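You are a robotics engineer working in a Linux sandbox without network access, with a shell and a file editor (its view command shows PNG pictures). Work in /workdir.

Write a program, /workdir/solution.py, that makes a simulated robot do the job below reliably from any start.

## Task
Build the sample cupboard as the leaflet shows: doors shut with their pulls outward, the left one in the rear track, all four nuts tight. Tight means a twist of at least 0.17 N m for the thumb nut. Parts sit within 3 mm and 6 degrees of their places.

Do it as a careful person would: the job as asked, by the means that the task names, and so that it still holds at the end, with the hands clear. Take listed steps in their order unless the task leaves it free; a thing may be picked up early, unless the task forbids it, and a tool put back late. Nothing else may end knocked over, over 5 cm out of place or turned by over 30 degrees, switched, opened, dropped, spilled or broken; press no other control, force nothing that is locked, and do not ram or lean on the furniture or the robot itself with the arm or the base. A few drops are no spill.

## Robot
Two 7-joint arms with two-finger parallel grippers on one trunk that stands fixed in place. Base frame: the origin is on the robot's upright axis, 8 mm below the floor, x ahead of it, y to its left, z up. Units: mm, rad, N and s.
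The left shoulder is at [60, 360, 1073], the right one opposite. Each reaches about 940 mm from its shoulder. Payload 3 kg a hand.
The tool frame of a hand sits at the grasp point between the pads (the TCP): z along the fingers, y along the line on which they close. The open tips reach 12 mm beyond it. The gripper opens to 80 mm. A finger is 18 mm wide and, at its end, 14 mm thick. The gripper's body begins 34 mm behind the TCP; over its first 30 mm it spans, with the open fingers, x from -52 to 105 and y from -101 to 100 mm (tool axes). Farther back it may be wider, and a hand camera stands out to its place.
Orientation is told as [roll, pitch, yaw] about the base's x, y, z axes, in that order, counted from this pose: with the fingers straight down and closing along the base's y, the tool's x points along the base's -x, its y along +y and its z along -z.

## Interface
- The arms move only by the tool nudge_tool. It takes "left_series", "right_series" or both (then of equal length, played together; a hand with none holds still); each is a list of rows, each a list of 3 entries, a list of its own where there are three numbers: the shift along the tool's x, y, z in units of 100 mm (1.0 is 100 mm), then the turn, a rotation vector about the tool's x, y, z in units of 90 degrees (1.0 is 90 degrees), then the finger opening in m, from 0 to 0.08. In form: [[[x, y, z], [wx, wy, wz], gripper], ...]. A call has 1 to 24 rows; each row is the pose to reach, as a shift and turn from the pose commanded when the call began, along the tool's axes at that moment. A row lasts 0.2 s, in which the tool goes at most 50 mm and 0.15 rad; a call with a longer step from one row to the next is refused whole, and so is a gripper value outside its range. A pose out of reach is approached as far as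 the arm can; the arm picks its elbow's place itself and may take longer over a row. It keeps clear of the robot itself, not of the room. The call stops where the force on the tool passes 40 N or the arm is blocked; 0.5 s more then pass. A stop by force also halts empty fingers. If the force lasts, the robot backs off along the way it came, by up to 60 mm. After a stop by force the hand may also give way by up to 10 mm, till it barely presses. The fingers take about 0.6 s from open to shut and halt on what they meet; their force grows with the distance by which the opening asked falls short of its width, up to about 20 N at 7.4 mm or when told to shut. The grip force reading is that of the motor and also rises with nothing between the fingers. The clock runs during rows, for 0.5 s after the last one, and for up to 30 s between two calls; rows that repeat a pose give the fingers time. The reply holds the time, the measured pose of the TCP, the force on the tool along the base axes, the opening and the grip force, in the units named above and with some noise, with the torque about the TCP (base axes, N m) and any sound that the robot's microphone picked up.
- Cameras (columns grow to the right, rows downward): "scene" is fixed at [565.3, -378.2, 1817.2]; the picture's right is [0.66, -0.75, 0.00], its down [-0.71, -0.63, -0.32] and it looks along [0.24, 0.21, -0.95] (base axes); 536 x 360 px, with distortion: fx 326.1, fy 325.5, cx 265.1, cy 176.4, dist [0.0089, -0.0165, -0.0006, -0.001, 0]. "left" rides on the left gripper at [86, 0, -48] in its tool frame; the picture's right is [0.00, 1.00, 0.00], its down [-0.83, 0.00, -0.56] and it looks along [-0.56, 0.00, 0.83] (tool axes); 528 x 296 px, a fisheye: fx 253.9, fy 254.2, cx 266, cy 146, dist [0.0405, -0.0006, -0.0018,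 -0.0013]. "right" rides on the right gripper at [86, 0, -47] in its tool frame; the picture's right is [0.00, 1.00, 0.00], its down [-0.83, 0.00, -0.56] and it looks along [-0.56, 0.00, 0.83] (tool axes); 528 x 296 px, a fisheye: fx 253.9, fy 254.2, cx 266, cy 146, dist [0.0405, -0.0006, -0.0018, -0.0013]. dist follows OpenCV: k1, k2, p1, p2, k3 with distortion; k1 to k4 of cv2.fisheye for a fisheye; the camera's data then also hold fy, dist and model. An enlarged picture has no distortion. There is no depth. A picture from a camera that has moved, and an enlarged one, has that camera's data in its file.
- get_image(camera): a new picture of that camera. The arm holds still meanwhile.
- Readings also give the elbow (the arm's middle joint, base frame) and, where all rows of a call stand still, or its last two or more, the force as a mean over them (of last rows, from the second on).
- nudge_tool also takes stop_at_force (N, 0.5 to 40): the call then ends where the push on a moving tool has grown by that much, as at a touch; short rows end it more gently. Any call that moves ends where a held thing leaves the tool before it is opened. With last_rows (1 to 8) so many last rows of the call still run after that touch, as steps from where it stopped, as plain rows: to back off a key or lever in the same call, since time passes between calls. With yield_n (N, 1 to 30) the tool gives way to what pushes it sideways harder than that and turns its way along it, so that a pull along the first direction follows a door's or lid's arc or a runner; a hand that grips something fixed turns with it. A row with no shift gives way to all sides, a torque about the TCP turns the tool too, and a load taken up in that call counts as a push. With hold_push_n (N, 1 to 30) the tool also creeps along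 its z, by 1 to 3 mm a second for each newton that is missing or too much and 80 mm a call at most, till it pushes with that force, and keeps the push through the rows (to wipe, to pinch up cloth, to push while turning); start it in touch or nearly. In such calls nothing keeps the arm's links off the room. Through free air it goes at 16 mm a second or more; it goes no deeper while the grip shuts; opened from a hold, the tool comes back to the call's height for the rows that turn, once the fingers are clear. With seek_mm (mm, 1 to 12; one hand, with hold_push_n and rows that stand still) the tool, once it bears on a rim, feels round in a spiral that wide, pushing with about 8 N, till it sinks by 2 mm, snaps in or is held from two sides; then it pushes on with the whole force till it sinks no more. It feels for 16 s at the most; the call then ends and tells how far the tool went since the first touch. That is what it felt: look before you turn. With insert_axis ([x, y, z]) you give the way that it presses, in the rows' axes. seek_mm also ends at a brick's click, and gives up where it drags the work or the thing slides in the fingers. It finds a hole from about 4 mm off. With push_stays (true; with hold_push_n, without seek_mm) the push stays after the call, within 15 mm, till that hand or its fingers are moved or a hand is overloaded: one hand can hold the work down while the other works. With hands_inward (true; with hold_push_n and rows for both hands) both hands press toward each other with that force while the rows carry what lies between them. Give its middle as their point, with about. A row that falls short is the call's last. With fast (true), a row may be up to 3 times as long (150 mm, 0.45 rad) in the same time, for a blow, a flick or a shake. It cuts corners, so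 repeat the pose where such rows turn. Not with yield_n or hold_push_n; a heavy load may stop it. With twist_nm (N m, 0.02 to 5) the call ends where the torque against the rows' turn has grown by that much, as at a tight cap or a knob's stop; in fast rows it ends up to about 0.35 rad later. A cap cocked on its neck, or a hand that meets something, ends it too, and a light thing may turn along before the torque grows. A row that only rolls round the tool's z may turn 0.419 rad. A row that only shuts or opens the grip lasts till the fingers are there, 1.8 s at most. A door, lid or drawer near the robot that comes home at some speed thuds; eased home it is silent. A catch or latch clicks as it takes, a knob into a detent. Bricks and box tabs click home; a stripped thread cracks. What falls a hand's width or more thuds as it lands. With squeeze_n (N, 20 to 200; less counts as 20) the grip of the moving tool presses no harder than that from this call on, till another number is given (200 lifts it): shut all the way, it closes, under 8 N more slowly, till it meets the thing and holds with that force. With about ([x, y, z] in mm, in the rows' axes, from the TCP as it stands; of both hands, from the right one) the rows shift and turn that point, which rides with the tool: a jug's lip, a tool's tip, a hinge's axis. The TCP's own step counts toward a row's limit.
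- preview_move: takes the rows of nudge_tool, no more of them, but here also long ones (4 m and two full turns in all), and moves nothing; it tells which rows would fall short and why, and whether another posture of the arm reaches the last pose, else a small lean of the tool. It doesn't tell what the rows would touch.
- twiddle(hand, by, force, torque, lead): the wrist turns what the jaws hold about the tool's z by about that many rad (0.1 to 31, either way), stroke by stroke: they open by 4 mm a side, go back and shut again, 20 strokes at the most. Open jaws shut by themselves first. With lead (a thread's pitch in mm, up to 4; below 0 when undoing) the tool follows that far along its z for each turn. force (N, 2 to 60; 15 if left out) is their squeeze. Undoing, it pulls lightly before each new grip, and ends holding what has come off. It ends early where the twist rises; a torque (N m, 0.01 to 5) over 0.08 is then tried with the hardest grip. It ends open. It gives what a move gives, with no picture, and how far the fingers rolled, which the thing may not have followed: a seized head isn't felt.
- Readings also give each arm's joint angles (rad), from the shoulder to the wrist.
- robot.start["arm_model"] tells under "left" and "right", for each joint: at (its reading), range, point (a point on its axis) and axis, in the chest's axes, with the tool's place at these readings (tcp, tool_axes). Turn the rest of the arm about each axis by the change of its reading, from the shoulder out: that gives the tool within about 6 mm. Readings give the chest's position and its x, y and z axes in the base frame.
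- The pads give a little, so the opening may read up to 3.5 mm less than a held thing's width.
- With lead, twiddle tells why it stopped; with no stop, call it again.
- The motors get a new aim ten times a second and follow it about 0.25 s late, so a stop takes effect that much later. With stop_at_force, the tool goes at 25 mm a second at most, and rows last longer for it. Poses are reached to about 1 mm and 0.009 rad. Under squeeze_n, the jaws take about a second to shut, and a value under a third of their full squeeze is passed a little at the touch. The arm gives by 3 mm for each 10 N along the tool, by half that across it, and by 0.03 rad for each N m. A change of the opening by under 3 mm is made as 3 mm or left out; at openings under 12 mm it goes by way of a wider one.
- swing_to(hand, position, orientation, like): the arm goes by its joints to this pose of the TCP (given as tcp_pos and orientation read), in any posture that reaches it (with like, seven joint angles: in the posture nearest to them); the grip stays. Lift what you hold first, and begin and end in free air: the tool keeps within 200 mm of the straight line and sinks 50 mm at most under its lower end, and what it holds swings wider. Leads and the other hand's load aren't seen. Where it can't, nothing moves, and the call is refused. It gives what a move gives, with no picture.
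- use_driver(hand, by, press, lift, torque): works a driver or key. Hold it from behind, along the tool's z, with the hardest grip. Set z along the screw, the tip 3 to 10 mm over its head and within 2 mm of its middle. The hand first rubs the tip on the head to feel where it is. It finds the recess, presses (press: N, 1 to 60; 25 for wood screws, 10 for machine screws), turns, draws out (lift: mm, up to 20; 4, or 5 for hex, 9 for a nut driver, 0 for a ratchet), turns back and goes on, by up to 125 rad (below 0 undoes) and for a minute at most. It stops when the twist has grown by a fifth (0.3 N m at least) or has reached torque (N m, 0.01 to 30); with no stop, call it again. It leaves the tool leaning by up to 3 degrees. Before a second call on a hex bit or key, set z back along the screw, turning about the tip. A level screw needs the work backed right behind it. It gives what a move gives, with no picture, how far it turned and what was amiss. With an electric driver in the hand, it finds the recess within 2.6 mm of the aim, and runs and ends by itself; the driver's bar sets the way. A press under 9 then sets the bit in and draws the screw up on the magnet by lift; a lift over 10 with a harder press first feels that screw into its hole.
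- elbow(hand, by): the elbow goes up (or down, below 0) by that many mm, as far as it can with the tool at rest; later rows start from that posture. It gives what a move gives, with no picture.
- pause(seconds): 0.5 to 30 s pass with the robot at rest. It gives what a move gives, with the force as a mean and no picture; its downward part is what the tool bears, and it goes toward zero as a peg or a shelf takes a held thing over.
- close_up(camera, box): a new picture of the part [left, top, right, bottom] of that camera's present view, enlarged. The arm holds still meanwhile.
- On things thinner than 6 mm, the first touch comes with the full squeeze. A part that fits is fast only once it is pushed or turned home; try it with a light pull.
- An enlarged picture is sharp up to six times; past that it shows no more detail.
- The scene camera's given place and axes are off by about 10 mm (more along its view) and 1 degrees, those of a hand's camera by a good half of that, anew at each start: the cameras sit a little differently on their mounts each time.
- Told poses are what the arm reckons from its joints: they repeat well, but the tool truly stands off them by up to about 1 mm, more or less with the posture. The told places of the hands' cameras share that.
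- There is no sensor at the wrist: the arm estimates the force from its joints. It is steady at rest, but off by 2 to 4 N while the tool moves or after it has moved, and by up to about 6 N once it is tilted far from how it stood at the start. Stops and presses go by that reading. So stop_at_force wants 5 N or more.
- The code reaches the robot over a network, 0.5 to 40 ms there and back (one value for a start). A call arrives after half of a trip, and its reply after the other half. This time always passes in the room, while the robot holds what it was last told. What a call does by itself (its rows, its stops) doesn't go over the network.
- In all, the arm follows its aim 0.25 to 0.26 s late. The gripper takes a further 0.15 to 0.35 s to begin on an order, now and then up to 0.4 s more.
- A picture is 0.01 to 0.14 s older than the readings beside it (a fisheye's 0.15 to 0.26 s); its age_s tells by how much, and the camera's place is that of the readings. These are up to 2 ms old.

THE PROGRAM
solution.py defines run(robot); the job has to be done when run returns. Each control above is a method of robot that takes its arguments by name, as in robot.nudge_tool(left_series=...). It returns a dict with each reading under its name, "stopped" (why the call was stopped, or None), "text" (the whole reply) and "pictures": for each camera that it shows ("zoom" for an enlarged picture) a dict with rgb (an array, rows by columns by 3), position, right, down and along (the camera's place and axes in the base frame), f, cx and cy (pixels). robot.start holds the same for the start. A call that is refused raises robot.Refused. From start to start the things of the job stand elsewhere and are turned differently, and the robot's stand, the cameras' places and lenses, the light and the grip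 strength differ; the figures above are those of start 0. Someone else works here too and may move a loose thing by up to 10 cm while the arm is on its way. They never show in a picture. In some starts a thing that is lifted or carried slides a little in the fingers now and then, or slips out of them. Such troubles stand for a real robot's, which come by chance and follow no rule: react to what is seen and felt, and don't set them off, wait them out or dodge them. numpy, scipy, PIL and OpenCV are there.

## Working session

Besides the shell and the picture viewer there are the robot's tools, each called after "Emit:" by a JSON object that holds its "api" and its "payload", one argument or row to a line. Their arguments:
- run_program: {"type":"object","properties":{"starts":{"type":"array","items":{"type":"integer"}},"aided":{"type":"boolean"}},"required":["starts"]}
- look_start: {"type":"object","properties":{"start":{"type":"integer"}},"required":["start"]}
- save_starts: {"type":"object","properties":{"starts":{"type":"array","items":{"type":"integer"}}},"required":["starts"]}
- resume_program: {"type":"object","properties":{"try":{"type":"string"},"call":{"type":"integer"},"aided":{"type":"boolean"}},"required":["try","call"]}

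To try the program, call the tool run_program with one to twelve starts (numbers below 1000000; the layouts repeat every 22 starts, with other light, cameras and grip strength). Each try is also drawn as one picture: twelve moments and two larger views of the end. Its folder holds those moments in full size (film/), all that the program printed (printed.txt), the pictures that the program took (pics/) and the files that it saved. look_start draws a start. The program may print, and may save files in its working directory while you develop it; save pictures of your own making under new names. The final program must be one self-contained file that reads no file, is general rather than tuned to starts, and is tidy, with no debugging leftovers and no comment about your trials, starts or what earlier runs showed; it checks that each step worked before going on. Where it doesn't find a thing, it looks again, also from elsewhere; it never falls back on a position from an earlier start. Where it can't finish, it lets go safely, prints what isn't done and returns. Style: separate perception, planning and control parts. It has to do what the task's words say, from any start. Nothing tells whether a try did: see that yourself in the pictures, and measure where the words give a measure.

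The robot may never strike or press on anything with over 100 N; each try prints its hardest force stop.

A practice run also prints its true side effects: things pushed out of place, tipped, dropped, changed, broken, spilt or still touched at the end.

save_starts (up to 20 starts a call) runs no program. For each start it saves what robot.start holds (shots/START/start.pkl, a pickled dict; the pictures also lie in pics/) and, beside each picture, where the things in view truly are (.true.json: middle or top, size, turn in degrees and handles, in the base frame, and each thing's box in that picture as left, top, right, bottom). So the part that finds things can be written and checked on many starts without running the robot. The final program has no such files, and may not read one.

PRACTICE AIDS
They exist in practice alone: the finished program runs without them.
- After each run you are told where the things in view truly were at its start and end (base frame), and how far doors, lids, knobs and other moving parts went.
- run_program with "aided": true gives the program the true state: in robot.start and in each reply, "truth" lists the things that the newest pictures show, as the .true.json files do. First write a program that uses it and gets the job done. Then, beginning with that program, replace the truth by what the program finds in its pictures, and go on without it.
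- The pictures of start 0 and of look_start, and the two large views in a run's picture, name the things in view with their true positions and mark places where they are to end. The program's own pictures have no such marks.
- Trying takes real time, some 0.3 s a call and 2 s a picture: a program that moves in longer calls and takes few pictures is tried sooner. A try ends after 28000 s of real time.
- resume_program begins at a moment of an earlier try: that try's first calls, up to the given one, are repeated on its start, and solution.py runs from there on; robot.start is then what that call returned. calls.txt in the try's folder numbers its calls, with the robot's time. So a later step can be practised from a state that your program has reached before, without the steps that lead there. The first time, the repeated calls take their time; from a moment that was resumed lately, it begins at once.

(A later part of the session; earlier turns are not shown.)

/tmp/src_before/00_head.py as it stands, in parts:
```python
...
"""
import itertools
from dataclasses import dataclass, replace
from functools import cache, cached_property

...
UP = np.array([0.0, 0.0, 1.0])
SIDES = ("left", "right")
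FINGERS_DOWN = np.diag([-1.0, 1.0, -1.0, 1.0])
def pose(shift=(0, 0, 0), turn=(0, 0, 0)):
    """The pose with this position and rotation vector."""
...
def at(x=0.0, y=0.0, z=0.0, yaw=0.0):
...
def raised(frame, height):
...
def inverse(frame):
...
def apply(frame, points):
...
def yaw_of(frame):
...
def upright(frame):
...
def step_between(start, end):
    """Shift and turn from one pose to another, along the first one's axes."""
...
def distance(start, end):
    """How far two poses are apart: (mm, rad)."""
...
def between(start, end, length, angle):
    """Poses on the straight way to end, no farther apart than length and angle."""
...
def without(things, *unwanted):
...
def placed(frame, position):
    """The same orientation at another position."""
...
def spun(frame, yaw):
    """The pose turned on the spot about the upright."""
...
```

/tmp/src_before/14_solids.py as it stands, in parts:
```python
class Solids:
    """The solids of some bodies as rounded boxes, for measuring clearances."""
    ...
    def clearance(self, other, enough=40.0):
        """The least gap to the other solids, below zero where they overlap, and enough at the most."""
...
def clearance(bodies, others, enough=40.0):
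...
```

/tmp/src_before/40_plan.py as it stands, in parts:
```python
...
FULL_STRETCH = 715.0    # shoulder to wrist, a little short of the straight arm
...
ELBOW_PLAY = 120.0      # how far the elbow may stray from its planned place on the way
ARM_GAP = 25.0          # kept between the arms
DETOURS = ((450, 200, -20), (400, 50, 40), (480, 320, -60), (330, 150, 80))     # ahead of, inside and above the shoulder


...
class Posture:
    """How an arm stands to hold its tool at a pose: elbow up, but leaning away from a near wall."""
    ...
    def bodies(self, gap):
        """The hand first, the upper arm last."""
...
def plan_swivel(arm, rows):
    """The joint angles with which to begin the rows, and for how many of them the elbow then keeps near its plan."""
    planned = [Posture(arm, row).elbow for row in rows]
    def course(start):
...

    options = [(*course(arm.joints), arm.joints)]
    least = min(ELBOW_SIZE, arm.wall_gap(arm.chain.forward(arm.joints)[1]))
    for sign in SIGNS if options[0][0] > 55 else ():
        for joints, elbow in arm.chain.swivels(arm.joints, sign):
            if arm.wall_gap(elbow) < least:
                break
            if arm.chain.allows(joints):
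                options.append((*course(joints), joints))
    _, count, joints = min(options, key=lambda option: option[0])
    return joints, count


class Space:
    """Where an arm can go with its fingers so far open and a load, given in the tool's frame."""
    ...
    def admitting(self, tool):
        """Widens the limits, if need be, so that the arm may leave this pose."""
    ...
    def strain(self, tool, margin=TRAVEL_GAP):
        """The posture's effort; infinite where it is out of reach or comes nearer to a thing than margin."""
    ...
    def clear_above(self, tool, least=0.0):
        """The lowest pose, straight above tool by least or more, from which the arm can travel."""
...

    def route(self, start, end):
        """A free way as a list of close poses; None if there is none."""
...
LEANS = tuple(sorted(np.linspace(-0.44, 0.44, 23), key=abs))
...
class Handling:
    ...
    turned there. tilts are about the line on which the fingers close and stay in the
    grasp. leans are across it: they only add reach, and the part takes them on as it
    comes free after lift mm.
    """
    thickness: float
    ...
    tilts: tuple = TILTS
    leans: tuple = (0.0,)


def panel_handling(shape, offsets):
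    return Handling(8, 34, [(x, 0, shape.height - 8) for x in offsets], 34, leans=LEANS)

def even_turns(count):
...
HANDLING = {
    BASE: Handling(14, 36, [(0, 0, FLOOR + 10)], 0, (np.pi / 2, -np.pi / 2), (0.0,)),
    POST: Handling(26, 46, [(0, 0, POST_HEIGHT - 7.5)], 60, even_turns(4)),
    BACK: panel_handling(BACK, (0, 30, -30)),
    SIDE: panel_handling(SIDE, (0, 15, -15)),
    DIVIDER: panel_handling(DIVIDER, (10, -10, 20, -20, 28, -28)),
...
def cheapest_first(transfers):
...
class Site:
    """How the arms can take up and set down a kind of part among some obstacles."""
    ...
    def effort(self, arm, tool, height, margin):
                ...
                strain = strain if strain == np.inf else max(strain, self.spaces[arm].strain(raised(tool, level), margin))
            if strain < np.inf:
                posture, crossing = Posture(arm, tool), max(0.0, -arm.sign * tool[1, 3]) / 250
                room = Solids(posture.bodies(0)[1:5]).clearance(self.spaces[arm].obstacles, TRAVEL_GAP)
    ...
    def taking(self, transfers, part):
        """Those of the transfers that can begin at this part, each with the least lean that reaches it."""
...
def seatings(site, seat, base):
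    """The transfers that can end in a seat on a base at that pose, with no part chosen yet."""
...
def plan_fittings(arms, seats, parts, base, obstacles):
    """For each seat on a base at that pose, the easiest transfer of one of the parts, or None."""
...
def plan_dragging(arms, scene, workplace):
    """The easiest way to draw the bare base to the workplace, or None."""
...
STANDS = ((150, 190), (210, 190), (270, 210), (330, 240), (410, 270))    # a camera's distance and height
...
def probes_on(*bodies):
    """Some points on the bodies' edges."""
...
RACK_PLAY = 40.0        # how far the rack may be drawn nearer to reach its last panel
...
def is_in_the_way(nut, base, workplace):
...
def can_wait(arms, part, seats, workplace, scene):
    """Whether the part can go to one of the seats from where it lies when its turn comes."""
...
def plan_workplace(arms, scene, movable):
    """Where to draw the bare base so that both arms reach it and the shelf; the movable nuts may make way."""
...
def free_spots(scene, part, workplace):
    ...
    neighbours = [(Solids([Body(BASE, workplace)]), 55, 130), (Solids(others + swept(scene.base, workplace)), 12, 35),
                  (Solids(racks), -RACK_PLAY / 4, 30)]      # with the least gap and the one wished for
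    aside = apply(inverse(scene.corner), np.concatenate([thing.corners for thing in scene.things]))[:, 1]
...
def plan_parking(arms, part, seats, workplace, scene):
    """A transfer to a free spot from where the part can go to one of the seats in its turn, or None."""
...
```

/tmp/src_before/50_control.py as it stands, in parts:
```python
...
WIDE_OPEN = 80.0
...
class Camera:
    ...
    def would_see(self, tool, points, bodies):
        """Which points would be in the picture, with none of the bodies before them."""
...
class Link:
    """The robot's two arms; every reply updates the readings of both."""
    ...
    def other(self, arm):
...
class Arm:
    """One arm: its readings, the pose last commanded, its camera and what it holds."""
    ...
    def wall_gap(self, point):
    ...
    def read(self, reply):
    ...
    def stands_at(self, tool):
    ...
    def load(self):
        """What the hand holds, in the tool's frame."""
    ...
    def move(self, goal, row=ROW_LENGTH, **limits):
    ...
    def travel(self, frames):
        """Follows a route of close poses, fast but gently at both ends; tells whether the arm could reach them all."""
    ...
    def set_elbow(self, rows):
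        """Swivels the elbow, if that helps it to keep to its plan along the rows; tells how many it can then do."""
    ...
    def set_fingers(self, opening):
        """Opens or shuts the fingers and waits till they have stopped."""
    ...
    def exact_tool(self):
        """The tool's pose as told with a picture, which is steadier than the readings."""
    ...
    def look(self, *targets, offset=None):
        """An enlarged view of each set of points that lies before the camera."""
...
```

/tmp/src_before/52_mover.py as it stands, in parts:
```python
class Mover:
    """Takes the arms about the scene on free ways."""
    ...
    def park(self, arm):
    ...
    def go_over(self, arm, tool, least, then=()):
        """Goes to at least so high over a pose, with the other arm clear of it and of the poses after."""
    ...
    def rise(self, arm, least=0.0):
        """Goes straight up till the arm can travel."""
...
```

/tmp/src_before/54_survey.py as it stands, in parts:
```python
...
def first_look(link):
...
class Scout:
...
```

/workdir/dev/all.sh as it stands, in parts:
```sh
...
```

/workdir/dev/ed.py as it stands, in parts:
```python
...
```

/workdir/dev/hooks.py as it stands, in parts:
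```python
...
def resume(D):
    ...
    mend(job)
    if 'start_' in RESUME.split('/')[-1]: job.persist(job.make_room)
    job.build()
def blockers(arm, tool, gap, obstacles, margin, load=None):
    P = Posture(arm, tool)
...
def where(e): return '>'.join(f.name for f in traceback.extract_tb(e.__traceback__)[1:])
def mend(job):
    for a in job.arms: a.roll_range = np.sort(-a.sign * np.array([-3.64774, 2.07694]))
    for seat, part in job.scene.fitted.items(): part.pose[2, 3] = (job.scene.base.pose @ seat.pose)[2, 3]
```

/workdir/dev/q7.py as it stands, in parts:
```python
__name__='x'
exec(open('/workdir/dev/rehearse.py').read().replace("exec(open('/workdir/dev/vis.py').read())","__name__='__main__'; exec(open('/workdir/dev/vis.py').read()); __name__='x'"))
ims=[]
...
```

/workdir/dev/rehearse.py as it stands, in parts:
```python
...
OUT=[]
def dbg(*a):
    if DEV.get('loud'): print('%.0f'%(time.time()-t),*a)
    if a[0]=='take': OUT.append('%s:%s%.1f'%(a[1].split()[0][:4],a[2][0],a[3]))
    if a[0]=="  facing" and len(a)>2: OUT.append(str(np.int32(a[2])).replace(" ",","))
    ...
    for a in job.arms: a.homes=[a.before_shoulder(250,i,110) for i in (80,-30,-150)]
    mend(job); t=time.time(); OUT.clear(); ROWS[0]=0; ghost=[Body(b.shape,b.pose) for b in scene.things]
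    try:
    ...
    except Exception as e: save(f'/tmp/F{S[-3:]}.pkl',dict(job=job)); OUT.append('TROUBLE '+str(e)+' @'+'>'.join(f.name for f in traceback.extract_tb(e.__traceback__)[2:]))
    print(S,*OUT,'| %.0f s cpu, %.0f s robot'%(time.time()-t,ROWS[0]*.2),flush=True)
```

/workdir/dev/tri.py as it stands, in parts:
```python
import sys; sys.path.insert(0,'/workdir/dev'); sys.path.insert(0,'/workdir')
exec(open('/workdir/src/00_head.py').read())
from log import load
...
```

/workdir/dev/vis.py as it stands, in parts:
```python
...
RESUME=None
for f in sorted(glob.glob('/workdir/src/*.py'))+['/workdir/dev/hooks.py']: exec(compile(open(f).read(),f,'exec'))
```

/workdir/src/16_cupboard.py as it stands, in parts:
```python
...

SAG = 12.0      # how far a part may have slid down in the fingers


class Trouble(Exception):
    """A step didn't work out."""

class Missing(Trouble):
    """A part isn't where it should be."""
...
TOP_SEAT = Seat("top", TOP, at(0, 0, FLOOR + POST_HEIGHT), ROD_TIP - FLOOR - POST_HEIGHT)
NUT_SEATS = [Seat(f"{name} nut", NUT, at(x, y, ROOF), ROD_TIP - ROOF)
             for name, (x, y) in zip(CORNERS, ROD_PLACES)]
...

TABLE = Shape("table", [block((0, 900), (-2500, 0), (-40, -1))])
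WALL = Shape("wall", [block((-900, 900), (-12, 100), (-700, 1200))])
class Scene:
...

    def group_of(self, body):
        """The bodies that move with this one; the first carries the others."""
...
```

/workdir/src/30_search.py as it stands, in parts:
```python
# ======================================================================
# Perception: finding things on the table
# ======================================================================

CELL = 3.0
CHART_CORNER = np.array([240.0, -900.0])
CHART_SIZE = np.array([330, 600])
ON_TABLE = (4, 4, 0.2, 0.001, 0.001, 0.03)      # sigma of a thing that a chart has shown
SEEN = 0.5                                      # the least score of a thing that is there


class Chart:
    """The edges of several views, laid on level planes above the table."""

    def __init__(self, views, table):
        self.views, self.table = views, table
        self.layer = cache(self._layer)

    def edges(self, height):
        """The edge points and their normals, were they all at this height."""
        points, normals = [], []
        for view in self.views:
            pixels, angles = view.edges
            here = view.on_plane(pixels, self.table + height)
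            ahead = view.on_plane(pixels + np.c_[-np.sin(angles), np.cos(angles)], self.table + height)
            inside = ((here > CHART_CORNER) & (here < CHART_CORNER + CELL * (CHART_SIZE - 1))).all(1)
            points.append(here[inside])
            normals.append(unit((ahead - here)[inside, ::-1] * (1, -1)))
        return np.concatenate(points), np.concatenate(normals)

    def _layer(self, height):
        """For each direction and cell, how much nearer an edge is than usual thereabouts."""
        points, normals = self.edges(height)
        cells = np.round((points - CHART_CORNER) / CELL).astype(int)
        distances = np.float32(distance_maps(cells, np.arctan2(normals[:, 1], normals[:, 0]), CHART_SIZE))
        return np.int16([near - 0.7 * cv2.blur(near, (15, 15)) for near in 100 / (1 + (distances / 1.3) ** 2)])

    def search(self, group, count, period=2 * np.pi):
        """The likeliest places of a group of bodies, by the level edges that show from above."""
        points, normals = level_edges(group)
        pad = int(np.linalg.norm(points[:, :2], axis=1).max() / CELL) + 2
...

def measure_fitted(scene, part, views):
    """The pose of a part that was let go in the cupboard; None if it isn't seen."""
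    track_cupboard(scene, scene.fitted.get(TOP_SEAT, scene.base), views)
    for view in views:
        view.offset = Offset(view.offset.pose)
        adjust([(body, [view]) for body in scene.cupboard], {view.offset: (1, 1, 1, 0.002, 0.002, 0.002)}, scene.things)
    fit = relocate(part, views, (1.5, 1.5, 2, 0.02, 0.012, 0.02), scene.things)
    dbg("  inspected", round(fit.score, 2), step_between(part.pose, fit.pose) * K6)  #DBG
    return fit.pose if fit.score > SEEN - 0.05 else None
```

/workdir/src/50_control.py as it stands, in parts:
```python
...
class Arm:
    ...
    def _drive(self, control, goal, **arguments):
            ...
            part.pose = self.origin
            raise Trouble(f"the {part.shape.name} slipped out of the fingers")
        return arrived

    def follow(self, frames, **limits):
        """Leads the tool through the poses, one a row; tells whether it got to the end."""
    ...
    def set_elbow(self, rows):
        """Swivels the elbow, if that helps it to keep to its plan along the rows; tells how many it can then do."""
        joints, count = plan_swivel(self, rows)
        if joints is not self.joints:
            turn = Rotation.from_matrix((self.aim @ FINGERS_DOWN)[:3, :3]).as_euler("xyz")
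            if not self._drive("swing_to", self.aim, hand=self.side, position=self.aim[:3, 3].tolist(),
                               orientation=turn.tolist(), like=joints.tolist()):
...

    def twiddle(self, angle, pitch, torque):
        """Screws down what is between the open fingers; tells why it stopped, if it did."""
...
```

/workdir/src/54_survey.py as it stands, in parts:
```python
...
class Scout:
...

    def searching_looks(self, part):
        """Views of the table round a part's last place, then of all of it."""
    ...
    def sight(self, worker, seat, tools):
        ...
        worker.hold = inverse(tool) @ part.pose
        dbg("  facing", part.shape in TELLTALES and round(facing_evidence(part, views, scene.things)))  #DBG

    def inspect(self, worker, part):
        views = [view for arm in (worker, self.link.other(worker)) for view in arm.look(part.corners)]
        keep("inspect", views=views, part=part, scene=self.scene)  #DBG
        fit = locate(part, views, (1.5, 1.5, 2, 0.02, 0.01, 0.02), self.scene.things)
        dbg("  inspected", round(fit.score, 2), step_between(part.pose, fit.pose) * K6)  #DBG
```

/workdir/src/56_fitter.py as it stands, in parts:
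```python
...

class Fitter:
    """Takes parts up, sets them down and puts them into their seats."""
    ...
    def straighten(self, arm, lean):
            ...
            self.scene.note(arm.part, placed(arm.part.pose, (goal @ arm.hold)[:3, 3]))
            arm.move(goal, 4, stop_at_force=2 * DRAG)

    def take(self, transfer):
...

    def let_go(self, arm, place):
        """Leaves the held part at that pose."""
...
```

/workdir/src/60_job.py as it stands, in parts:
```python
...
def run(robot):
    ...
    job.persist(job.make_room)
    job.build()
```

```bash
cd /workdir && python3 - <<'E'
exec(open('/workdir/dev/ed.py').read())
sub('00_head.py','import itertools\n','import itertools\nfrom contextlib import suppress\n')
sub('16_cupboard.py','''class Missing(Trouble):''','''class Slipped(Trouble):
    """A part has left the fingers."""


class Missing(Trouble):''','''SAG = 12.0      # how far a part may have slid down in the fingers
''','''SAG = 12.0              # how far a part may have slid down in the fingers
THREAD = 6.5            # how far a nut is screwed down its rod
TOLERANCE = (2.7, 0.1)  # how far a fitted part may be off its place, and turned
''','ROD_TIP - ROOF)','ROD_TIP - ROOF, drop=THREAD - 0.5)',
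'''    def group_of(self, body):''','''    def fit(self, seat, part):
        self.loose.remove(part)
        self.fitted[seat] = part

    def unfit(self, seat, frame):
        """Takes note that the part for a seat isn't in it, but at frame."""
        self.loose.append(self.fitted.pop(seat))
        self.loose[-1].pose = frame

    def group_of(self, body):''',
'''TABLE = Shape("table"''','''
def is_in_place(part, frame, play=0.0):
    """Whether a part that is seen at frame is at its supposed pose, or up to play mm over it."""
    if frame is None:
        return False
    miss = apply(frame, part.shape.middle) - part.middle
    miss[2] -= np.clip(miss[2], 0, play)
    return np.linalg.norm(miss) < TOLERANCE[0] and distance(part.pose, frame)[1] < TOLERANCE[1]


TABLE = Shape("table"''')
cut('30_search.py','def measure_fitted','''def measure_fitted(scene, part, views):
    """The pose of a part that was let go in the cupboard; None if it isn't seen."""
    track_cupboard(scene, scene.fitted[TOP_SEAT] if part.shape is NUT else scene.base, views)
    for view in views:
        view.offset = Offset(view.offset.pose)
        adjust([(body, [view]) for body in without(scene.cupboard, part)],
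               {view.offset: (1, 1, 1, 0.002, 0.002, 0.002)}, scene.things)
    fit = relocate(part, views, (1.5, 1.5, 2, 0.015, 0.012, 0.02), scene.things)
    dbg("  inspected", round(fit.score, 2), step_between(part.pose, fit.pose) * K6)  #DBG
    return fit.pose if fit.score > SEEN - 0.05 and (part.pose - fit.pose)[2, 3] < 5 else None


''')
sub('40_plan.py','''    """The joint angles with which to begin the rows, and for how many of them the elbow then keeps near its plan."""''',
'''    """Joint angles to swivel through before the rows, and for how many of them the elbow then keeps near its plan."""''',
'''    options = [(*course(arm.joints), arm.joints)]''','''    options = [(*course(arm.joints), [])]''',
'''        for joints, elbow in arm.chain.swivels(arm.joints, sign):
            if arm.wall_gap(elbow) < least:
                break
            if arm.chain.allows(joints):
                options.append((*course(joints), joints))
    _, count, joints = min(options, key=lambda option: option[0])
    return joints, count
''','''        swivel = []
        for joints, elbow in arm.chain.swivels(arm.joints, sign):
            if arm.wall_gap(elbow) < least or not arm.chain.allows(joints):
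                break
            swivel = [*swivel, joints]
            options.append((*course(joints), swivel))
    _, count, swivel = min(options, key=lambda option: option[0] + 3 * len(option[2]))
    return swivel, count
''','''    def route(self, start, end):''','''    def stroke(self, tool, angle):
        """Close poses on a free turn about the tool's axis, by angle if there is room, in the sense that tightens."""
        def free(sign):
            turned = (tool @ at(yaw=sign * STROKE_STEP * k) for k in range(1, 40))
            return list(itertools.takewhile(lambda frame: self.strain(frame, 1.0) < np.inf, turned))

        frames, count = [*free(-1)[::-1], tool, *free(1)], round(angle / STROKE_STEP) + 1
        first = max(0, len(frames) - count) // 2
        return frames[first:first + count]

    def route(self, start, end):''','''ARM_GAP = 25.0 ''','''STROKE_STEP = 0.15
ARM_GAP = 25.0 ''',
'''    grasp. leans are across it: they only add reach, and the part takes them on as it
    comes free after lift mm.
''','''    grasp. leans are across it: they only add reach, and the part takes them on as it
    comes free after lift mm. socket is how deep it comes set in a slot or on a peg.
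''','''    leans: tuple = (0.0,)
''','''    leans: tuple = (0.0,)
    socket: float = 0.0
''','34, leans=LEANS)','34, leans=LEANS, socket=21)','60, even_turns(4))','45, even_turns(4), socket=25)')
sub('40_plan.py','''STROKE_STEP = 0.15
ARM_GAP = 25.0          # kept between the arms
''','''ARM_GAP = 25.0          # kept between the arms
STROKE_STEP = 0.15
''')
sub('50_control.py','raise Trouble(f"the {part.shape.name} slipped','raise Slipped(f"the {part.shape.name} slipped',
'''        joints, count = plan_swivel(self, rows)
        if joints is not self.joints:
            turn = Rotation.from_matrix((self.aim @ FINGERS_DOWN)[:3, :3]).as_euler("xyz")
            if not''','''        swivel, count = plan_swivel(self, rows)
        turn = Rotation.from_matrix((self.aim @ FINGERS_DOWN)[:3, :3]).as_euler("xyz")
        swivel and dbg("  swivel", self.side, len(swivel), count, len(rows))  #DBG
        for joints in swivel:
            if not''')
sub('54_survey.py','''    def searching_looks(self''','''    def check_places(self, arm, parts):
        """Looks whether some parts still lie where they did."""
        self.mover.park(self.link.other(arm))
        for _ in self.visit(self.mover.space(arm), [probes_on(*parts)], 1, STANDS[::-1]):
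            for part in parts:
                if arm.camera.would_see(arm.tool, part.corners + UP, without(self.scene.things, part)).all():
                    self.measure(part, arm.look(part.corners))

    def searching_looks(self''')
cut('54_survey.py','''        dbg("  facing", part.shape in TELLTALES''','''        dbg("  facing", part.shape in TELLTALES and round(facing_evidence(part, views, scene.things)))  #DBG
        if part.shape in TELLTALES and facing_evidence(part, views, scene.things) < -5:
            worker.hold, worker.origin = worker.hold @ HALF_TURN, worker.origin @ HALF_TURN
            raise Trouble(f"the {part.shape.name} is the wrong way round")

    def inspecting_looks(self, worker, part):
        """Views of a fitted part from where the hands are, then from two better places."""
        yield [view for arm in self.link.arms for view in arm.look(part.corners)]
        self.mover.park(self.link.other(worker))
        visits = self.visit(self.mover.space(worker), [probes_on(part), probes_on(self.scene.base)], 2)
        yield [view for _ in visits for view in worker.look(part.corners, self.scene.base.corners)]

    def inspect(self, worker, part, play=0.0):
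        """Where a fitted part is seen, if at all; it gets a second look if it doesn't seem to be in its place."""
        for views in self.inspecting_looks(worker, part):
            keep("inspect", views=views, part=part, scene=self.scene)  #DBG
            found = measure_fitted(self.scene, part, views)
            if is_in_place(part, found, play):
                break
        return found


''')
cut('56_fitter.py','TIGHT = ','''SEARCH_RADII = (0.8, 1.4, 2.0)      # how far round its aim a part feels for its seat, attempt by attempt
TIGHT = 0.3             # the twist given to the nuts
PITCH = 1.0
NUT_GRIP = 16.0         # the TCP's height over the top at which the pads hold a nut all the way down
STROKE = 3.3            # how far the hand turns one way while it screws
SPELL = 7.8             # how far a nut is turned before the hand is centred anew


''','class Fitter')
sub('56_fitter.py','''            arm.move(goal, 4, stop_at_force=2 * DRAG)
''','''            arm.origin = arm.part.pose
            arm.move(goal, 4, stop_at_force=2 * DRAG)
''')
cut('56_fitter.py','    def let_go','''    def let_go(self, arm, part, place):
        """Leaves the part at that pose."""
        arm.part, part.pose = None, place
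        arm.set_fingers(HANDLING[part.shape].thickness + 14)
        self.mover.rise(arm, 30)

    def set_down(self, arm, place):
        """Sets the held part on the table, or back into its slot or on its peg."""
        socket = HANDLING[arm.part.shape].socket
        self.mover.go_over(arm, place @ inverse(arm.hold), socket + SAG)
        if socket:
            self.enter(arm, place, socket, SEARCH_RADII[1])
        self.sink(arm, place, pushes=[DRAG])
        self.let_go(arm, arm.part, place)

    def free(self, arm):
        """Gets a hand empty and clear of all things, from wherever it is."""
        if not arm.part:
            arm.set_fingers(arm.opening or min(WIDE_OPEN, arm.gap + 14))
        self.mover.rise(arm)
        if arm.part:
            self.set_down(arm, arm.origin)

    def draw_base(self, transfer):
        arm, base = transfer.arm, transfer.part
        self.grasp(transfer)
        arm.follow(between(arm.aim, raised(transfer.goal @ transfer.grasp, 1), 5, 0.02), stop_at_force=2 * DRAG)
        self.let_go(arm, base, at(*base.pose[:2, 3], self.scene.table, yaw_of(base.pose)))

    def present(self, transfer, seat):
        """Brings the held part over its seat and measures it there; gives the pose in which it goes down."""
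        def nearest():
            place = self.scene.place_of(seat) @ at(seat.slide)
            if not seat.shape.symmetry:
                return place @ at(yaw=yaw_of(inverse(place) @ arm.part.pose))
            return min((place @ at(yaw=yaw) for yaw in even_turns(seat.shape.symmetry)),
                       key=lambda turned: distance(turned, arm.part.pose)[1])

        arm = transfer.arm
        self.mover.go(arm, *[raised(transfer.goal, seat.hover + extra) @ inverse(arm.hold) for extra in (4, 16)])
        self.scout.sight(arm, seat, [raised(nearest(), height) @ inverse(arm.hold) for height in (0, seat.hover / 2)])
        return nearest()

    def align(self, arm, goal):
        """Brings the held part's foot to a pose, as near as the arm's steps allow; tells whether the way was free."""
        if not arm.move(goal @ inverse(arm.hold), 5, stop_at_force=DRAG):
            return False
        for _ in range(3):
            lag = (arm.exact_tool() - arm.aim)[:2, 3]
            miss = (goal - arm.part.pose)[:2, 3]
            dbg("  align", miss, lag)  #DBG
            if np.linalg.norm(miss) < 0.55:
                break
            arm.move(at(*(miss + lag.clip(-0.2, 0.2))) @ arm.aim)
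        return True

    def enter(self, arm, place, mouth, radius):
        """Feels the part's foot into a close fit that begins mouth mm over its place; tells whether it went in."""
        angles = np.pi / 4 * np.array([0, 4, 2, 6, 1, 5, 3, 7])
        for shift in [(0, 0), *radius * np.c_[np.sin(angles), np.cos(angles)]]:
            if not self.align(arm, raised(place @ at(*shift), mouth + 3)):
                return False
            start = arm.aim
            arm.move(raised(start, -9), 1.0, stop_at_force=TOUCH)
            dbg("  enter", np.round(shift, 1), round((arm.part.pose - place)[2, 3] - mouth, 1), arm.force)  #DBG
            if (arm.part.pose - place)[2, 3] < mouth - 2.5:
                return True
            arm.move(start, 3)
        return False

    def sink(self, arm, place, drop=0.0, pushes=(DRAG, 2 * DRAG)):
        """Lowers the part till it stands, or is drop mm over its place; tells whether it got there."""
        def height():
            return (arm.part.pose - place)[2, 3] - drop

        for push in pushes:
            arm.move(raised(arm.aim, (0 if drop else 2.5) - height()), 4, stop_at_force=push)
            if not drop:
                arm.move(raised(arm.aim, -4.5), 1.0, stop_at_force=push / 2)
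            dbg("  sunk", round(height(), 1), arm.force, arm.moment)  #DBG
            if height() < 2:
                return True
        return False

    def lower(self, arm, seat, place, radius):
        """Takes the held part down into its seat; tells whether it got there."""
        part = arm.part
        if part.shape is POST and not self.enter(arm, place, ROD_TIP - FLOOR, 2 * radius):
            return False
        arm.move(placed(place, np.r_[place[:2, 3], part.pose[2, 3]]) @ inverse(arm.hold), 5)
        if not (self.enter(arm, place, seat.depth, radius) and self.sink(arm, place, seat.drop)):
            return False
        if seat.slide:
            arm.move(raised(arm.aim, 2.5))
            arm.move(at(*(place @ at(-seat.slide) - part.pose)[:2, 3]) @ arm.aim, 1.0, stop_at_force=TOUCH)
        return True

    def insert(self, transfer, seat):
        """Takes a part to its seat. One that slips out on its way down may well have fallen into place."""
        arm, part = transfer.arm, transfer.part
        self.take(transfer)
        for radius in SEARCH_RADII:
            place = self.present(transfer, seat)
            with suppress(Slipped):
                if not self.lower(arm, seat, place, radius):
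                    dbg("TROUBLE lower")  #DBG
                    self.mover.rise(arm)
                    continue
            self.scene.fit(seat, part)
            self.let_go(arm, part, place @ at(-seat.slide))
            return
        raise Trouble(f"the {seat.name} doesn't go in")

    def tighten(self, arm, nut):
        """Screws a nut down its rod till it has taken the full twist twice in a row."""
        grip = placed(at(yaw=np.arctan2(*(nut.middle - arm.shoulder)[1::-1])), apply(nut.pose, NUT_GRIP * UP)) @ FINGERS_DOWN
        grip = min((spun(grip, yaw) for yaw in even_turns(16)), key=lambda frame: (
            self.mover.space(arm, ()).strain(frame, 1.0) == np.inf, distance(frame, arm.aim)[1]))
        arm.opening = HANDLING[NUT].opening
        self.mover.go_over(arm, grip, 30, [spun(grip, yaw) for yaw in even_turns(8)])
        if not arm.move(grip, 5, stop_at_force=DRAG):
            raise Trouble("the fingers met something over a nut")
        stroke = self.mover.space(arm).admitting(grip).stroke(grip, STROKE)
        turned, stops = 0.0, 0
        while stops < 2:
            angle = arm.wind_back(stroke)
            angle = SPELL if angle > STROKE - 0.1 else angle
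            turned += angle
            if angle < 0.5 or turned > 2 * THREAD / PITCH * 2 * np.pi:
                raise Trouble("a nut doesn't get tight")
            stop = arm.twiddle(angle, PITCH, TIGHT)
            if "nothing" in stop:
                raise Trouble("a nut isn't between the fingers")
            stops = stops + 1 if "torque" in stop else 0
        arm.wind_back([placed(upright(arm.aim @ FINGERS_DOWN), grip[:3, 3]) @ FINGERS_DOWN])
        self.mover.rise(arm, 30)


''')
sub('56_fitter.py','''        grip = placed(at(yaw=np.arctan2(*(nut.middle - arm.shoulder)[1::-1])), apply(nut.pose, NUT_GRIP * UP)) @ FINGERS_DOWN
        grip = min((spun(grip, yaw) for yaw in even_turns(16)), key=lambda frame: (
            self.mover.space(arm, ()).strain(frame, 1.0) == np.inf, distance(frame, arm.aim)[1]))
        arm.opening = HANDLING[NUT].opening
        self.mover.go_over(arm, grip, 30, [spun(grip, yaw) for yaw in even_turns(8)])
''','''        arm.opening = HANDLING[NUT].opening
        space, grips = self.mover.space(arm, ()), [nut.pose @ at(0, 0, NUT_GRIP, yaw) @ FINGERS_DOWN for yaw in even_turns(12)]
        grip = min(grips, key=lambda frame: space.strain(frame, 1.0) + distance(frame, arm.aim)[1])
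        self.mover.go_over(arm, grip, 30, grips)
''')
sub('50_control.py','''    def twiddle(self''','''    def wind_back(self, stroke):
        """Centres the hand and turns it to the first pose of a stroke; tells how far it can turn from there."""
        angle = Posture(self, self.aim).roll - Posture(self, stroke[0]).roll
        if not self.travel([stroke[0] @ at(yaw=yaw) for yaw in np.linspace(angle, 0, int(abs(angle) / 0.07) + 2)]):
            raise Trouble(f"the {self.side} hand can't turn back")
        return STROKE_STEP * (self.set_elbow(stroke) - 1)

    def twiddle(self''')
open('/workdir/src/60_job.py','w').write('''# ======================================================================
# The job
# ======================================================================

ATTEMPTS = 5


class Job:
    """Builds the cupboard in the leaflet's order."""

    def __init__(self, link, scene):
        self.scene, self.arms = scene, link.arms
        self.mover = Mover(link, scene)
        self.scout = Scout(self.mover)
        self.fitter = Fitter(self.scout)
        self.workplace = None   # where the base stood when room was made round it
        self.worker = None      # the arm that has fitted the last part
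        self.done = []          # the seats that are filled and checked

    def put_aside(self, part, seats, workplace):
        """Moves a part to where it is out of the way and can be taken in its turn; tells whether there was room."""
        transfer = part.shape in (NUT, SHELF) and plan_parking(self.arms, part, seats, workplace, self.scene)
        if transfer:
            dbg("aside", ps(part.pose), ps(transfer.goal))  #DBG
            self.fitter.take(transfer)
            self.fitter.set_down(transfer.arm, transfer.goal)
        return bool(transfer)

    def make_room(self):
        """Draws the bare base to where both arms reach it, and moves the parts that it would shut in."""
        scene, movable = self.scene, self.scene.spare(NUT)
        workplace = plan_workplace(self.arms, scene, movable)
        while nut := next((nut for nut in movable if is_in_the_way(nut, scene.base, workplace)
                           or not can_wait(self.arms, nut, NUT_SEATS, workplace, scene)), None):
            movable.remove(nut)
            if not self.put_aside(nut, NUT_SEATS, workplace):
                workplace = plan_workplace(self.arms, scene, movable)
        dbg("workplace", ps(scene.base.pose), ps(workplace))  #DBG
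        transfer = plan_dragging(self.arms, scene, workplace)
        if transfer and distance(scene.base.pose, workplace)[0] > 10:
            self.scout.check_places(transfer.arm, scene.spare(NUT))
            self.fitter.draw_base(transfer)
        shelf, = scene.spare(SHELF)
        if not can_wait(self.arms, shelf, [SHELF_SEAT], scene.base.pose, scene):
            self.put_aside(shelf, [SHELF_SEAT], scene.base.pose)
        self.workplace = scene.base.pose

    def plan(self, seats, parts):
        """The seat that is hardest to fill, and the transfer to it; if need be, a part is set nearer first."""
        scene = self.scene
        for part in [None, *parts]:
            if part is None or self.put_aside(part, seats, scene.base.pose):
                plans = plan_fittings(self.arms, seats, parts, scene.base.pose, scene.obstacles)
                if any(plans.values()):
                    return max((plan for plan in plans.items() if plan[1]), key=lambda plan: plan[1].cost)
        raise Trouble(f"no arm can bring the {seats[0].name} to its place")

    def fill(self, seats):
        """Puts a part into one of the seats; one that is astray in the cupboard goes first."""
        parts = self.scene.spare(seats[0].shape)
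        seat, transfer = self.plan(seats, list(filter(self.scene.is_over_base, parts)) or parts)
        dbg("==", seat.name)  #DBG
        if seat.shape is TOP and not self.scene.is_over_base(transfer.part):
            self.scout.check_facing(transfer.arm, transfer.part)
            seat, transfer = self.plan(seats, parts)
        self.worker = transfer.arm
        self.fitter.insert(transfer, seat)

    def finish(self, seat):
        """Checks the part that was put into a seat, and tightens it if it is a nut."""
        arm, part = self.worker, self.scene.fitted[seat]
        play = THREAD + 1 if part.shape is NUT else 0.0
        found = self.scout.inspect(arm, part, play)
        if found is None:
            self.scene.unfit(seat, arm.origin)
            raise Missing(part, "isn't in the cupboard")
        if not is_in_place(part, found, play):
            self.scene.unfit(seat, found)
            raise Trouble(f"the {seat.name} doesn't sit right")
        if part.shape is NUT:
            self.fitter.tighten(arm, part)
            if not is_in_place(part, self.scout.inspect(arm, part)):
                raise Trouble(f"the {seat.name} isn't down on the top")
        self.done.append(seat)

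    def advance(self, seats):
        """Gets one more of a step's seats done, going on from where an earlier attempt ended."""
        scene = self.scene
        if not scene.fitted and (self.workplace is None or distance(self.workplace, scene.base.pose)[0] > 20):
            self.make_room()
        if len(scene.fitted) == len(self.done):
            self.fill(seats)
        self.finish(*without(scene.fitted, *self.done))

    def persist(self, seats):
        """Advances; after trouble it gets the hands clear, looks for what is missing and tries again."""
        trouble = None
        for _ in range(ATTEMPTS):
            try:
                for arm in self.arms if trouble else ():
                    self.fitter.free(arm)
                if isinstance(trouble, Missing):
                    self.scout.search(trouble.part)
                return self.advance(seats)
            except Trouble as latest:
                dbg("TROUBLE", latest, where(latest))  #DBG
                trouble = latest
        raise trouble

    def build(self):
        for step in STEPS:
            while seats := without(step, *self.done):
                keep("job", job=self)  #DBG
                self.persist(seats)

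    def withdraw(self):
        """Puts back what is held and takes the arms away."""
        for action, arm in itertools.product((self.fitter.free, self.mover.park), self.arms):
            with suppress(Trouble):
                action(arm)


def run(robot):
    link, job = Link(robot), None
    try:
        scene, looks = first_look(link)
        job = Job(link, scene)
        job.scout.survey(looks)
        job.build()
        print("The cupboard is built.")
    except Trouble as trouble:
        left = [seat.name for step in STEPS for seat in step if not job or seat not in job.done]
        print(f"Stopped, as {trouble}. Not done: {', '.join(left)}.")
    if job:
        job.withdraw()
''')
E
python3 - <<'E'
s=open('/workdir/dev/hooks.py').read()
i=s.index('def mend(job)')
s=s[:i]+'''def mend(job):
    if not hasattr(job, 'done'):
        job.done = list(job.scene.fitted); job.workplace = job.worker = None
    for a in job.arms:
        if not hasattr(a, 'chain'):
            class R: start = pickle.load(open('/workdir/shots/0/start.pkl', 'rb'))
            b = Link(R).arms[SIDES.index(a.side)]; a.chain, a.roll_range, a.homes, a.wall = b.chain, b.roll_range, b.homes, job.scene.corner
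            if not hasattr(a, 'joints'):
                a.joints = b.joints
                for f in between(b.tool, a.aim, 20, 0.07): a.joints = a.chain.reach(a.joints, f)[0]
'''
s=s.replace('''    if 'start_' in RESUME.split('/')[-1]: job.persist(job.make_room)
    job.build()
''','''    if os.path.exists('/workdir/dev/special.py'): exec(open('/workdir/dev/special.py').read(), globals()); return special(job)
    job.build(); job.withdraw()
''')
open('/workdir/dev/hooks.py','w').write(s)
s=open('/workdir/dev/rehearse.py').read()
i=s.index('def follow'); j=s.index('OUT=[]')
s=s[:i]+'''ST=dict(sw=0,wall=999,stray=0,tw=0)
def follow(s,frames,**k):
    ROWS[0]+=len(frames)+2.5
    for a,b in zip([s.aim]+list(frames),frames):
        d=distance(a,b); assert d[0]<50 and d[1]<0.15,d
        if Posture(s,b).stretch>FULL_STRETCH+3 or abs(Posture(s,a).roll-Posture(s,b).roll)>1: print('   !! posture',s.side,ps(b),Posture(s,b).stretch,Posture(s,a).roll,Posture(s,b).roll)
        for f in between(a,b,23,0.075): s.joints,e=s.chain.reach(s.joints,f)
        ST['wall']=min(ST['wall'],int(s.wall_gap(e))); ST['stray']=max(ST['stray'],int(np.linalg.norm(e-Posture(s,b).elbow)))
        if not s.chain.allows(s.joints) and 'LIMIT' not in OUT[-1:]: OUT.append('LIMIT'); dbg('limit',s.side,s.joints)
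    s.aim=frames[-1]; s.stands_at(s.aim); s.gap=s.opening if s.opening else TH[0]; return True
TH=[8]; Arm.follow=follow; Arm.rest=lambda s:None; Arm.exact_tool=lambda s:s.tool; Arm.look=lambda s,*a,**k:[]
def meas(s,part,views): TH[0]=HANDLING[part.shape].thickness
measure_fitted=lambda scene,part,views:part.pose; Scout.measure=meas; measure_held=lambda *a:1; facing_evidence=lambda *a:30
def call(s,c,**k):
    if c=='swing_to': s.arms[SIDES.index(k['hand'])].joints=np.array(k['like']); ST['sw']+=1
    if c=='twiddle' and k['by']<7: OUT.append('by%.1f'%k['by'])
    return dict(stopped='torque' if c=='twiddle' else None)
Link.call=call
'''+s[j:]
s=s.replace('''    if a[0]=='take':''','''    if a[0] in('SHORT','TROUBLE'): OUT.append(' '.join(map(str,a[:2])))
    if a[0]=='take':''').replace('OUT.clear();','OUT.clear(); ST.update(sw=0,wall=999,stray=0);').replace("job.build()\n","job.build(); job.withdraw()\n").replace("ROWS[0]*.2),flush","ROWS[0]*.2),'sw %(sw)d wall %(wall)d stray %(stray)d'%ST,flush")
open('/workdir/dev/rehearse.py','w').write(s)
E
python3 dev/rehearse.py 110 113 > /tmp/o1 2>&1 & python3 dev/rehearse.py 123 114 > /tmp/o2 2>&1; wait; cat /tmp/o1 /tmp/o2 | cut -c1-900
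```

```text
110 thum:r0.4 thum:l0.4 thum:l0.2 thum:l0.3 base:r0.1 shel:r3.0 [15s] corn:r0.5 corn:r0.3 corn:r0.2 corn:r0.3 back:l2.0 side:l1.2 side:l0.2 divi:l0.7 shel:r0.5 door:l1.0 door:l0.3 [198,366,251] top:r0.4 thum:r0.2 thum:l0.2 thum:l0.2 thum:l0.2 thum:r0.0 | 43 s cpu, 826 s robot sw 41 wall 148 stray 74
113 thum:l0.4 thum:l0.9 thum:l1.1 base:l0.3 [10s] corn:l0.3 corn:l0.3 corn:l0.3 corn:l1.0 back:l0.0 side:l0.3 side:l0.3 divi:l0.6 shel:l0.4 door:l0.2 door:l0.1 [-103,,315,,233] top:r0.9 thum:l0.0 thum:l0.0 thum:l0.1 thum:l0.8 thum:l0.0 | 38 s cpu, 789 s robot sw 41 wall 256 stray 97
123 thum:l0.3 thum:r0.7 thum:r0.5 thum:l0.7 base:l0.3 [15s] corn:r0.3 corn:r0.2 corn:r0.2 corn:r0.3 back:l0.1 side:r0.6 side:l0.2 divi:r1.0 shel:r0.4 door:l0.2 door:l0.6 [103,403,252] top:r0.1 thum:r0.0 thum:r0.0 thum:l0.0 thum:l0.0 | 44 s cpu, 814 s robot sw 98 wall 133 stray 117
114 thum:l0.6 thum:l0.6 thum:r1.1 thum:l0.2 base:l0.2 [20s] corn:r0.3 corn:r0.3 corn:r0.3 corn:r0.2 back:l0.3 side:l0.8 side:l0.2 divi:l0.6 shel:r0.4 door:l0.2 door:l0.2 [158,384,252] top:r0.2 thum:r0.2 thum:r0.3 thum:l0.3 thum:r1.1 | 50 s cpu, 805 s robot sw 66 wall 199 stray 119
```

```bash
cd /workdir && python3 - <<'E'
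exec(open('/workdir/dev/ed.py').read())
sub('56_fitter.py','''        arm.wind_back([placed(upright(arm.aim @ FINGERS_DOWN), grip[:3, 3]) @ FINGERS_DOWN])
''','')
E
timeout 575 bash dev/all.sh | sed -E 's/\[-?[0-9,]+\] //' | cut -c1-260
```

```text
110 shel:r3 [14s] back:l2 side:l1 door:l1 | 42 s cpu, 823 s robot sw 41 wall 148 stray 74
111 nr0 nr1 [13s] side:l0 divi:l0 shel:r1 | 39 s cpu, 793 s robot sw 48 wall 142 stray 94
112 [14s] pr0 back:l1 divi:l1 shel:l3 nl0 | 41 s cpu, 774 s robot sw 41 wall 146 stray 115
113 nl0 nl1 [10s] pl1 top:r0 nl0 | 35 s cpu, 786 s robot sw 47 wall 267 stray 97
114 nr1 [19s] side:l0 nr1 | 48 s cpu, 802 s robot sw 66 wall 199 stray 119
115 nr0 nr1 nr0 nr0 base:l1 [12s] door:l1 SHORT right | 42 s cpu, 819 s robot sw 91 wall 138 stray 118
116 nl1 nr0 nl1 base:r0 [15s] divi:l0 nl1 | 44 s cpu, 823 s robot sw 74 wall 216 stray 115
117 nl1 nl0 [11s] pl0 divi:l1 nr0 | 40 s cpu, 808 s robot sw 108 wall 129 stray 118
118 nl1 [17s] pl0 pr0 back:l1 shel:l1 nl0 nl1 TROUBLE no arm can bring the front left nut to its place nl1 TROUBLE no arm can bring the front left nut to its place nl1 TROUBLE no arm can bring the front left nut to its place nl1 TROUBLE no arm can bring the fr
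119 nr1 shel:r3 [19s] back:l2 side:l1 divi:l0 shel:r1 | 45 s cpu, 812 s robot sw 34 wall 170 stray 116
120 nl1 [19s] pr1 divi:l0 nl0 nl1 | 46 s cpu, 801 s robot sw 44 wall 165 stray 108
121 nl1 [11s] pl0 divi:l0 top:r2 nl0 | 39 s cpu, 805 s robot sw 40 wall 254 stray 114
122 [19s] back:l1 side:l0 shel:r2 | 47 s cpu, 799 s robot sw 50 wall 216 stray 114
123 [14s] divi:r1 | 42 s cpu, 810 s robot sw 98 wall 133 stray 117
124 nl0 nl1 [24s] divi:l1 | 52 s cpu, 827 s robot sw 82 wall 126 stray 119
125 nr1 [15s] side:r0 | 45 s cpu, 793 s robot sw 64 wall 175 stray 115
126 [14s] back:l3 side:r1 door:l1 top:r1 | 44 s cpu, 795 s robot sw 66 wall 133 stray 112
127 nl1 nl1 [14s] divi:l1 | 42 s cpu, 816 s robot sw 61 wall 146 stray 119
128 shel:l2 [18s] pl1 pr1 divi:l0 | 48 s cpu, 824 s robot sw 62 wall 162 stray 107
129 nl1 nr1 [15s] divi:l0 | 42 s cpu, 802 s robot sw 64 wall 176 stray 117
130 [13s] pl0 pr0 shel:l1 [,-27,-398,,264] nl1 | 42 s cpu, 786 s robot sw 45 wall 170 stray 112
131 nl1 [25s] divi:l0 nr1 | 53 s cpu, 809 s robot sw 44 wall 236 stray 109
```

```bash
cd /workdir && python3 dev/q7.py 118; python3 dev/rehearse.py -v 118 | grep -E "aside|==|take thumb|workplace" | cut -c1-150 | tail -22
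```

```text
118 (602.0 66.8 732.6|0.000 0.000 y-85.65)
   front left nut (536.9 197.3 887.6|0.000 0.000 y-85.65) {'left': np.float64(0.0), 'right': np.float64(0.6)}
   (659.0 608.8 732.6|0.000 0.000 y49.35) room 200 [{'left': np.float64(0.2), 'right': None}, {'left': np.float64(0.2), 'right': None}]
27 == left side panel
29 == divider
30 == shelf
32 == left door
33 == right door
34 == top
38 == front right nut
38 take thumb nut left 0.31 (0.0 0.0 14.0|0.000 0.000 y-22.50)
41 == rear right nut
41 take thumb nut left 0.32 (0.0 0.0 14.0|0.000 0.000 y-45.00)
43 == rear left nut
43 take thumb nut left 0.92 (0.0 0.0 14.0|0.000 0.000 y-67.50)
46 aside (646.9 609.7 732.6|0.000 0.000 y49.35) (647.0 608.2 732.6|0.000 0.000 y49.35)
46 take thumb nut left 1.23 (-0.3 -0.3 16.0|-0.106 -0.106 y45.00)
48 aside (647.0 608.2 732.6|0.000 0.000 y49.35) (659.0 608.8 732.6|0.000 0.000 y49.35)
48 take thumb nut left 1.21 (-0.3 -0.3 16.0|-0.106 -0.106 y45.00)
50 aside (659.0 608.8 732.6|0.000 0.000 y49.35) (659.0 608.8 732.6|0.000 0.000 y49.35)
50 take thumb nut left 1.18 (-0.3 -0.3 16.0|-0.106 -0.106 y45.00)
51 aside (659.0 608.8 732.6|0.000 0.000 y49.35) (659.0 608.8 732.6|0.000 0.000 y49.35)
51 take thumb nut left 1.18 (-0.3 -0.3 16.0|-0.106 -0.106 y45.00)
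53 aside (659.0 608.8 732.6|0.000 0.000 y49.35) (659.0 608.8 732.6|0.000 0.000 y49.35)
53 take thumb nut left 1.18 (-0.3 -0.3 16.0|-0.106 -0.106 y45.00)
```

View /tmp/b.png

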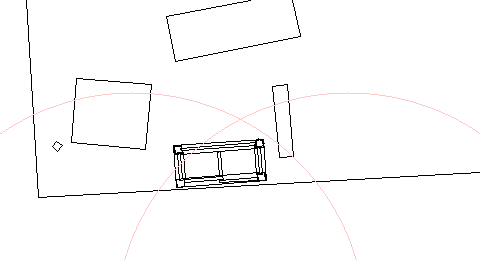

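```bash
cd /workdir && python3 - <<'E'
exec(open('/workdir/dev/vis.py').read())
job=restore('/tmp/F118.pkl')['job']; scene=job.scene; arms=job.arms
seat,=without(NUT_SEATS,*scene.fitted); nut,=scene.spare(NUT)
site=Site(arms,NUT,scene.obstacles); ends=seatings(site,seat,scene.base.pose)
T=cheapest_first(Site(arms,NUT,without(scene.obstacles,nut)).taking(ends,nut)); print(len(T))
for t in T[:20]:
    laden=Space(t.arm,without(scene.obstacles,nut),24,Body(NUT,inverse(t.grasp)))
    a=laden.clear_above(nut.pose@t.pick,30); b=laden.clear_above(t.goal@t.grasp,seat.hover-seat.drop)
    print(round(t.cost,2),a is not None,b is not None,a is not None and b is not None and laden.route(a,b) is not None, '%.0f'%clearance(Posture(t.arm,nut.pose@t.pick).bodies(24)[:5],scene.room[1:]),end=' | ')
E
```

```text
2
0.2 False True False 7 | 0.29 False True False 7 | 
```

```bash
cd /workdir && python3 - <<'E'
exec(open('/workdir/dev/ed.py').read())
sub('40_plan.py','''            if strain < np.inf:
                posture, crossing''','''            if strain < np.inf and self.spaces[arm].clear_above(tool, height) is None:
                strain = np.inf
            if strain < np.inf:
                posture, crossing''','''                  (Solids(racks), -RACK_PLAY / 4, 30)]      # with the least gap and the one wished for''',
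'''                  (Solids(racks), -RACK_PLAY / 4, 30), (Solids(scene.room[1:]), 40, 110)]    # least and wished gap''')
E
python3 dev/rehearse.py 118 110 > /tmp/o1 2>&1 & python3 dev/rehearse.py -v 115 > /tmp/o2 2>&1; wait; cut -c1-600 /tmp/o1; grep -B6 -A4 SHORT /tmp/o2 | cut -c1-150 | head -14
```

```text
118 thum:l0.5 thum:r0.4 thum:l0.3 thum:r0.5 base:l0.1 [21s] corn:l0.8 corn:r0.8 corn:r0.2 corn:r0.5 back:l1.1 side:l0.3 side:l0.2 divi:l0.4 shel:l1.5 door:l0.2 door:l0.0 [-152,,293,,229] top:r0.2 thum:r0.2 thum:l0.3 thum:l0.2 thum:l0.9 | 50 s cpu, 806 s robot sw 56 wall 152 stray 116
110 thum:r0.4 thum:l0.4 thum:l0.2 thum:l0.3 base:r0.1 shel:r3.0 [15s] corn:r0.5 corn:r0.3 corn:r0.2 corn:r0.3 back:l2.0 side:l1.2 side:l0.2 divi:l0.7 shel:r0.5 door:l1.0 door:l0.3 [198,366,251] top:r0.4 thum:r0.2 thum:l0.2 thum:l0.2 thum:l0.2 thum:r0.0 | 46 s cpu, 823 s robot sw 41 wall 148 stray 74
31   swivel right 4 3 9
32   swivel right 7 6 6
32   station right 0 1.2 9
32   swivel right 1 4 8
32   swivel right 5 3 4
32   swivel right 1 0 1
32 SHORT right 0 1
32   held [ 0. -0.  0. -0. -0. -0.]
32   facing 30
32   align [0. 0.] [0. 0.]
33   enter [0 0] -6.0 [-0.4 -1.7  1.3]
--
44   enter [0 0] -6.0 [ 0.3 -0.7 -0.5]
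44   sunk 0.0 [ 0.3 -0.7 -0.5] [0.34 0.11 0.  ]
```

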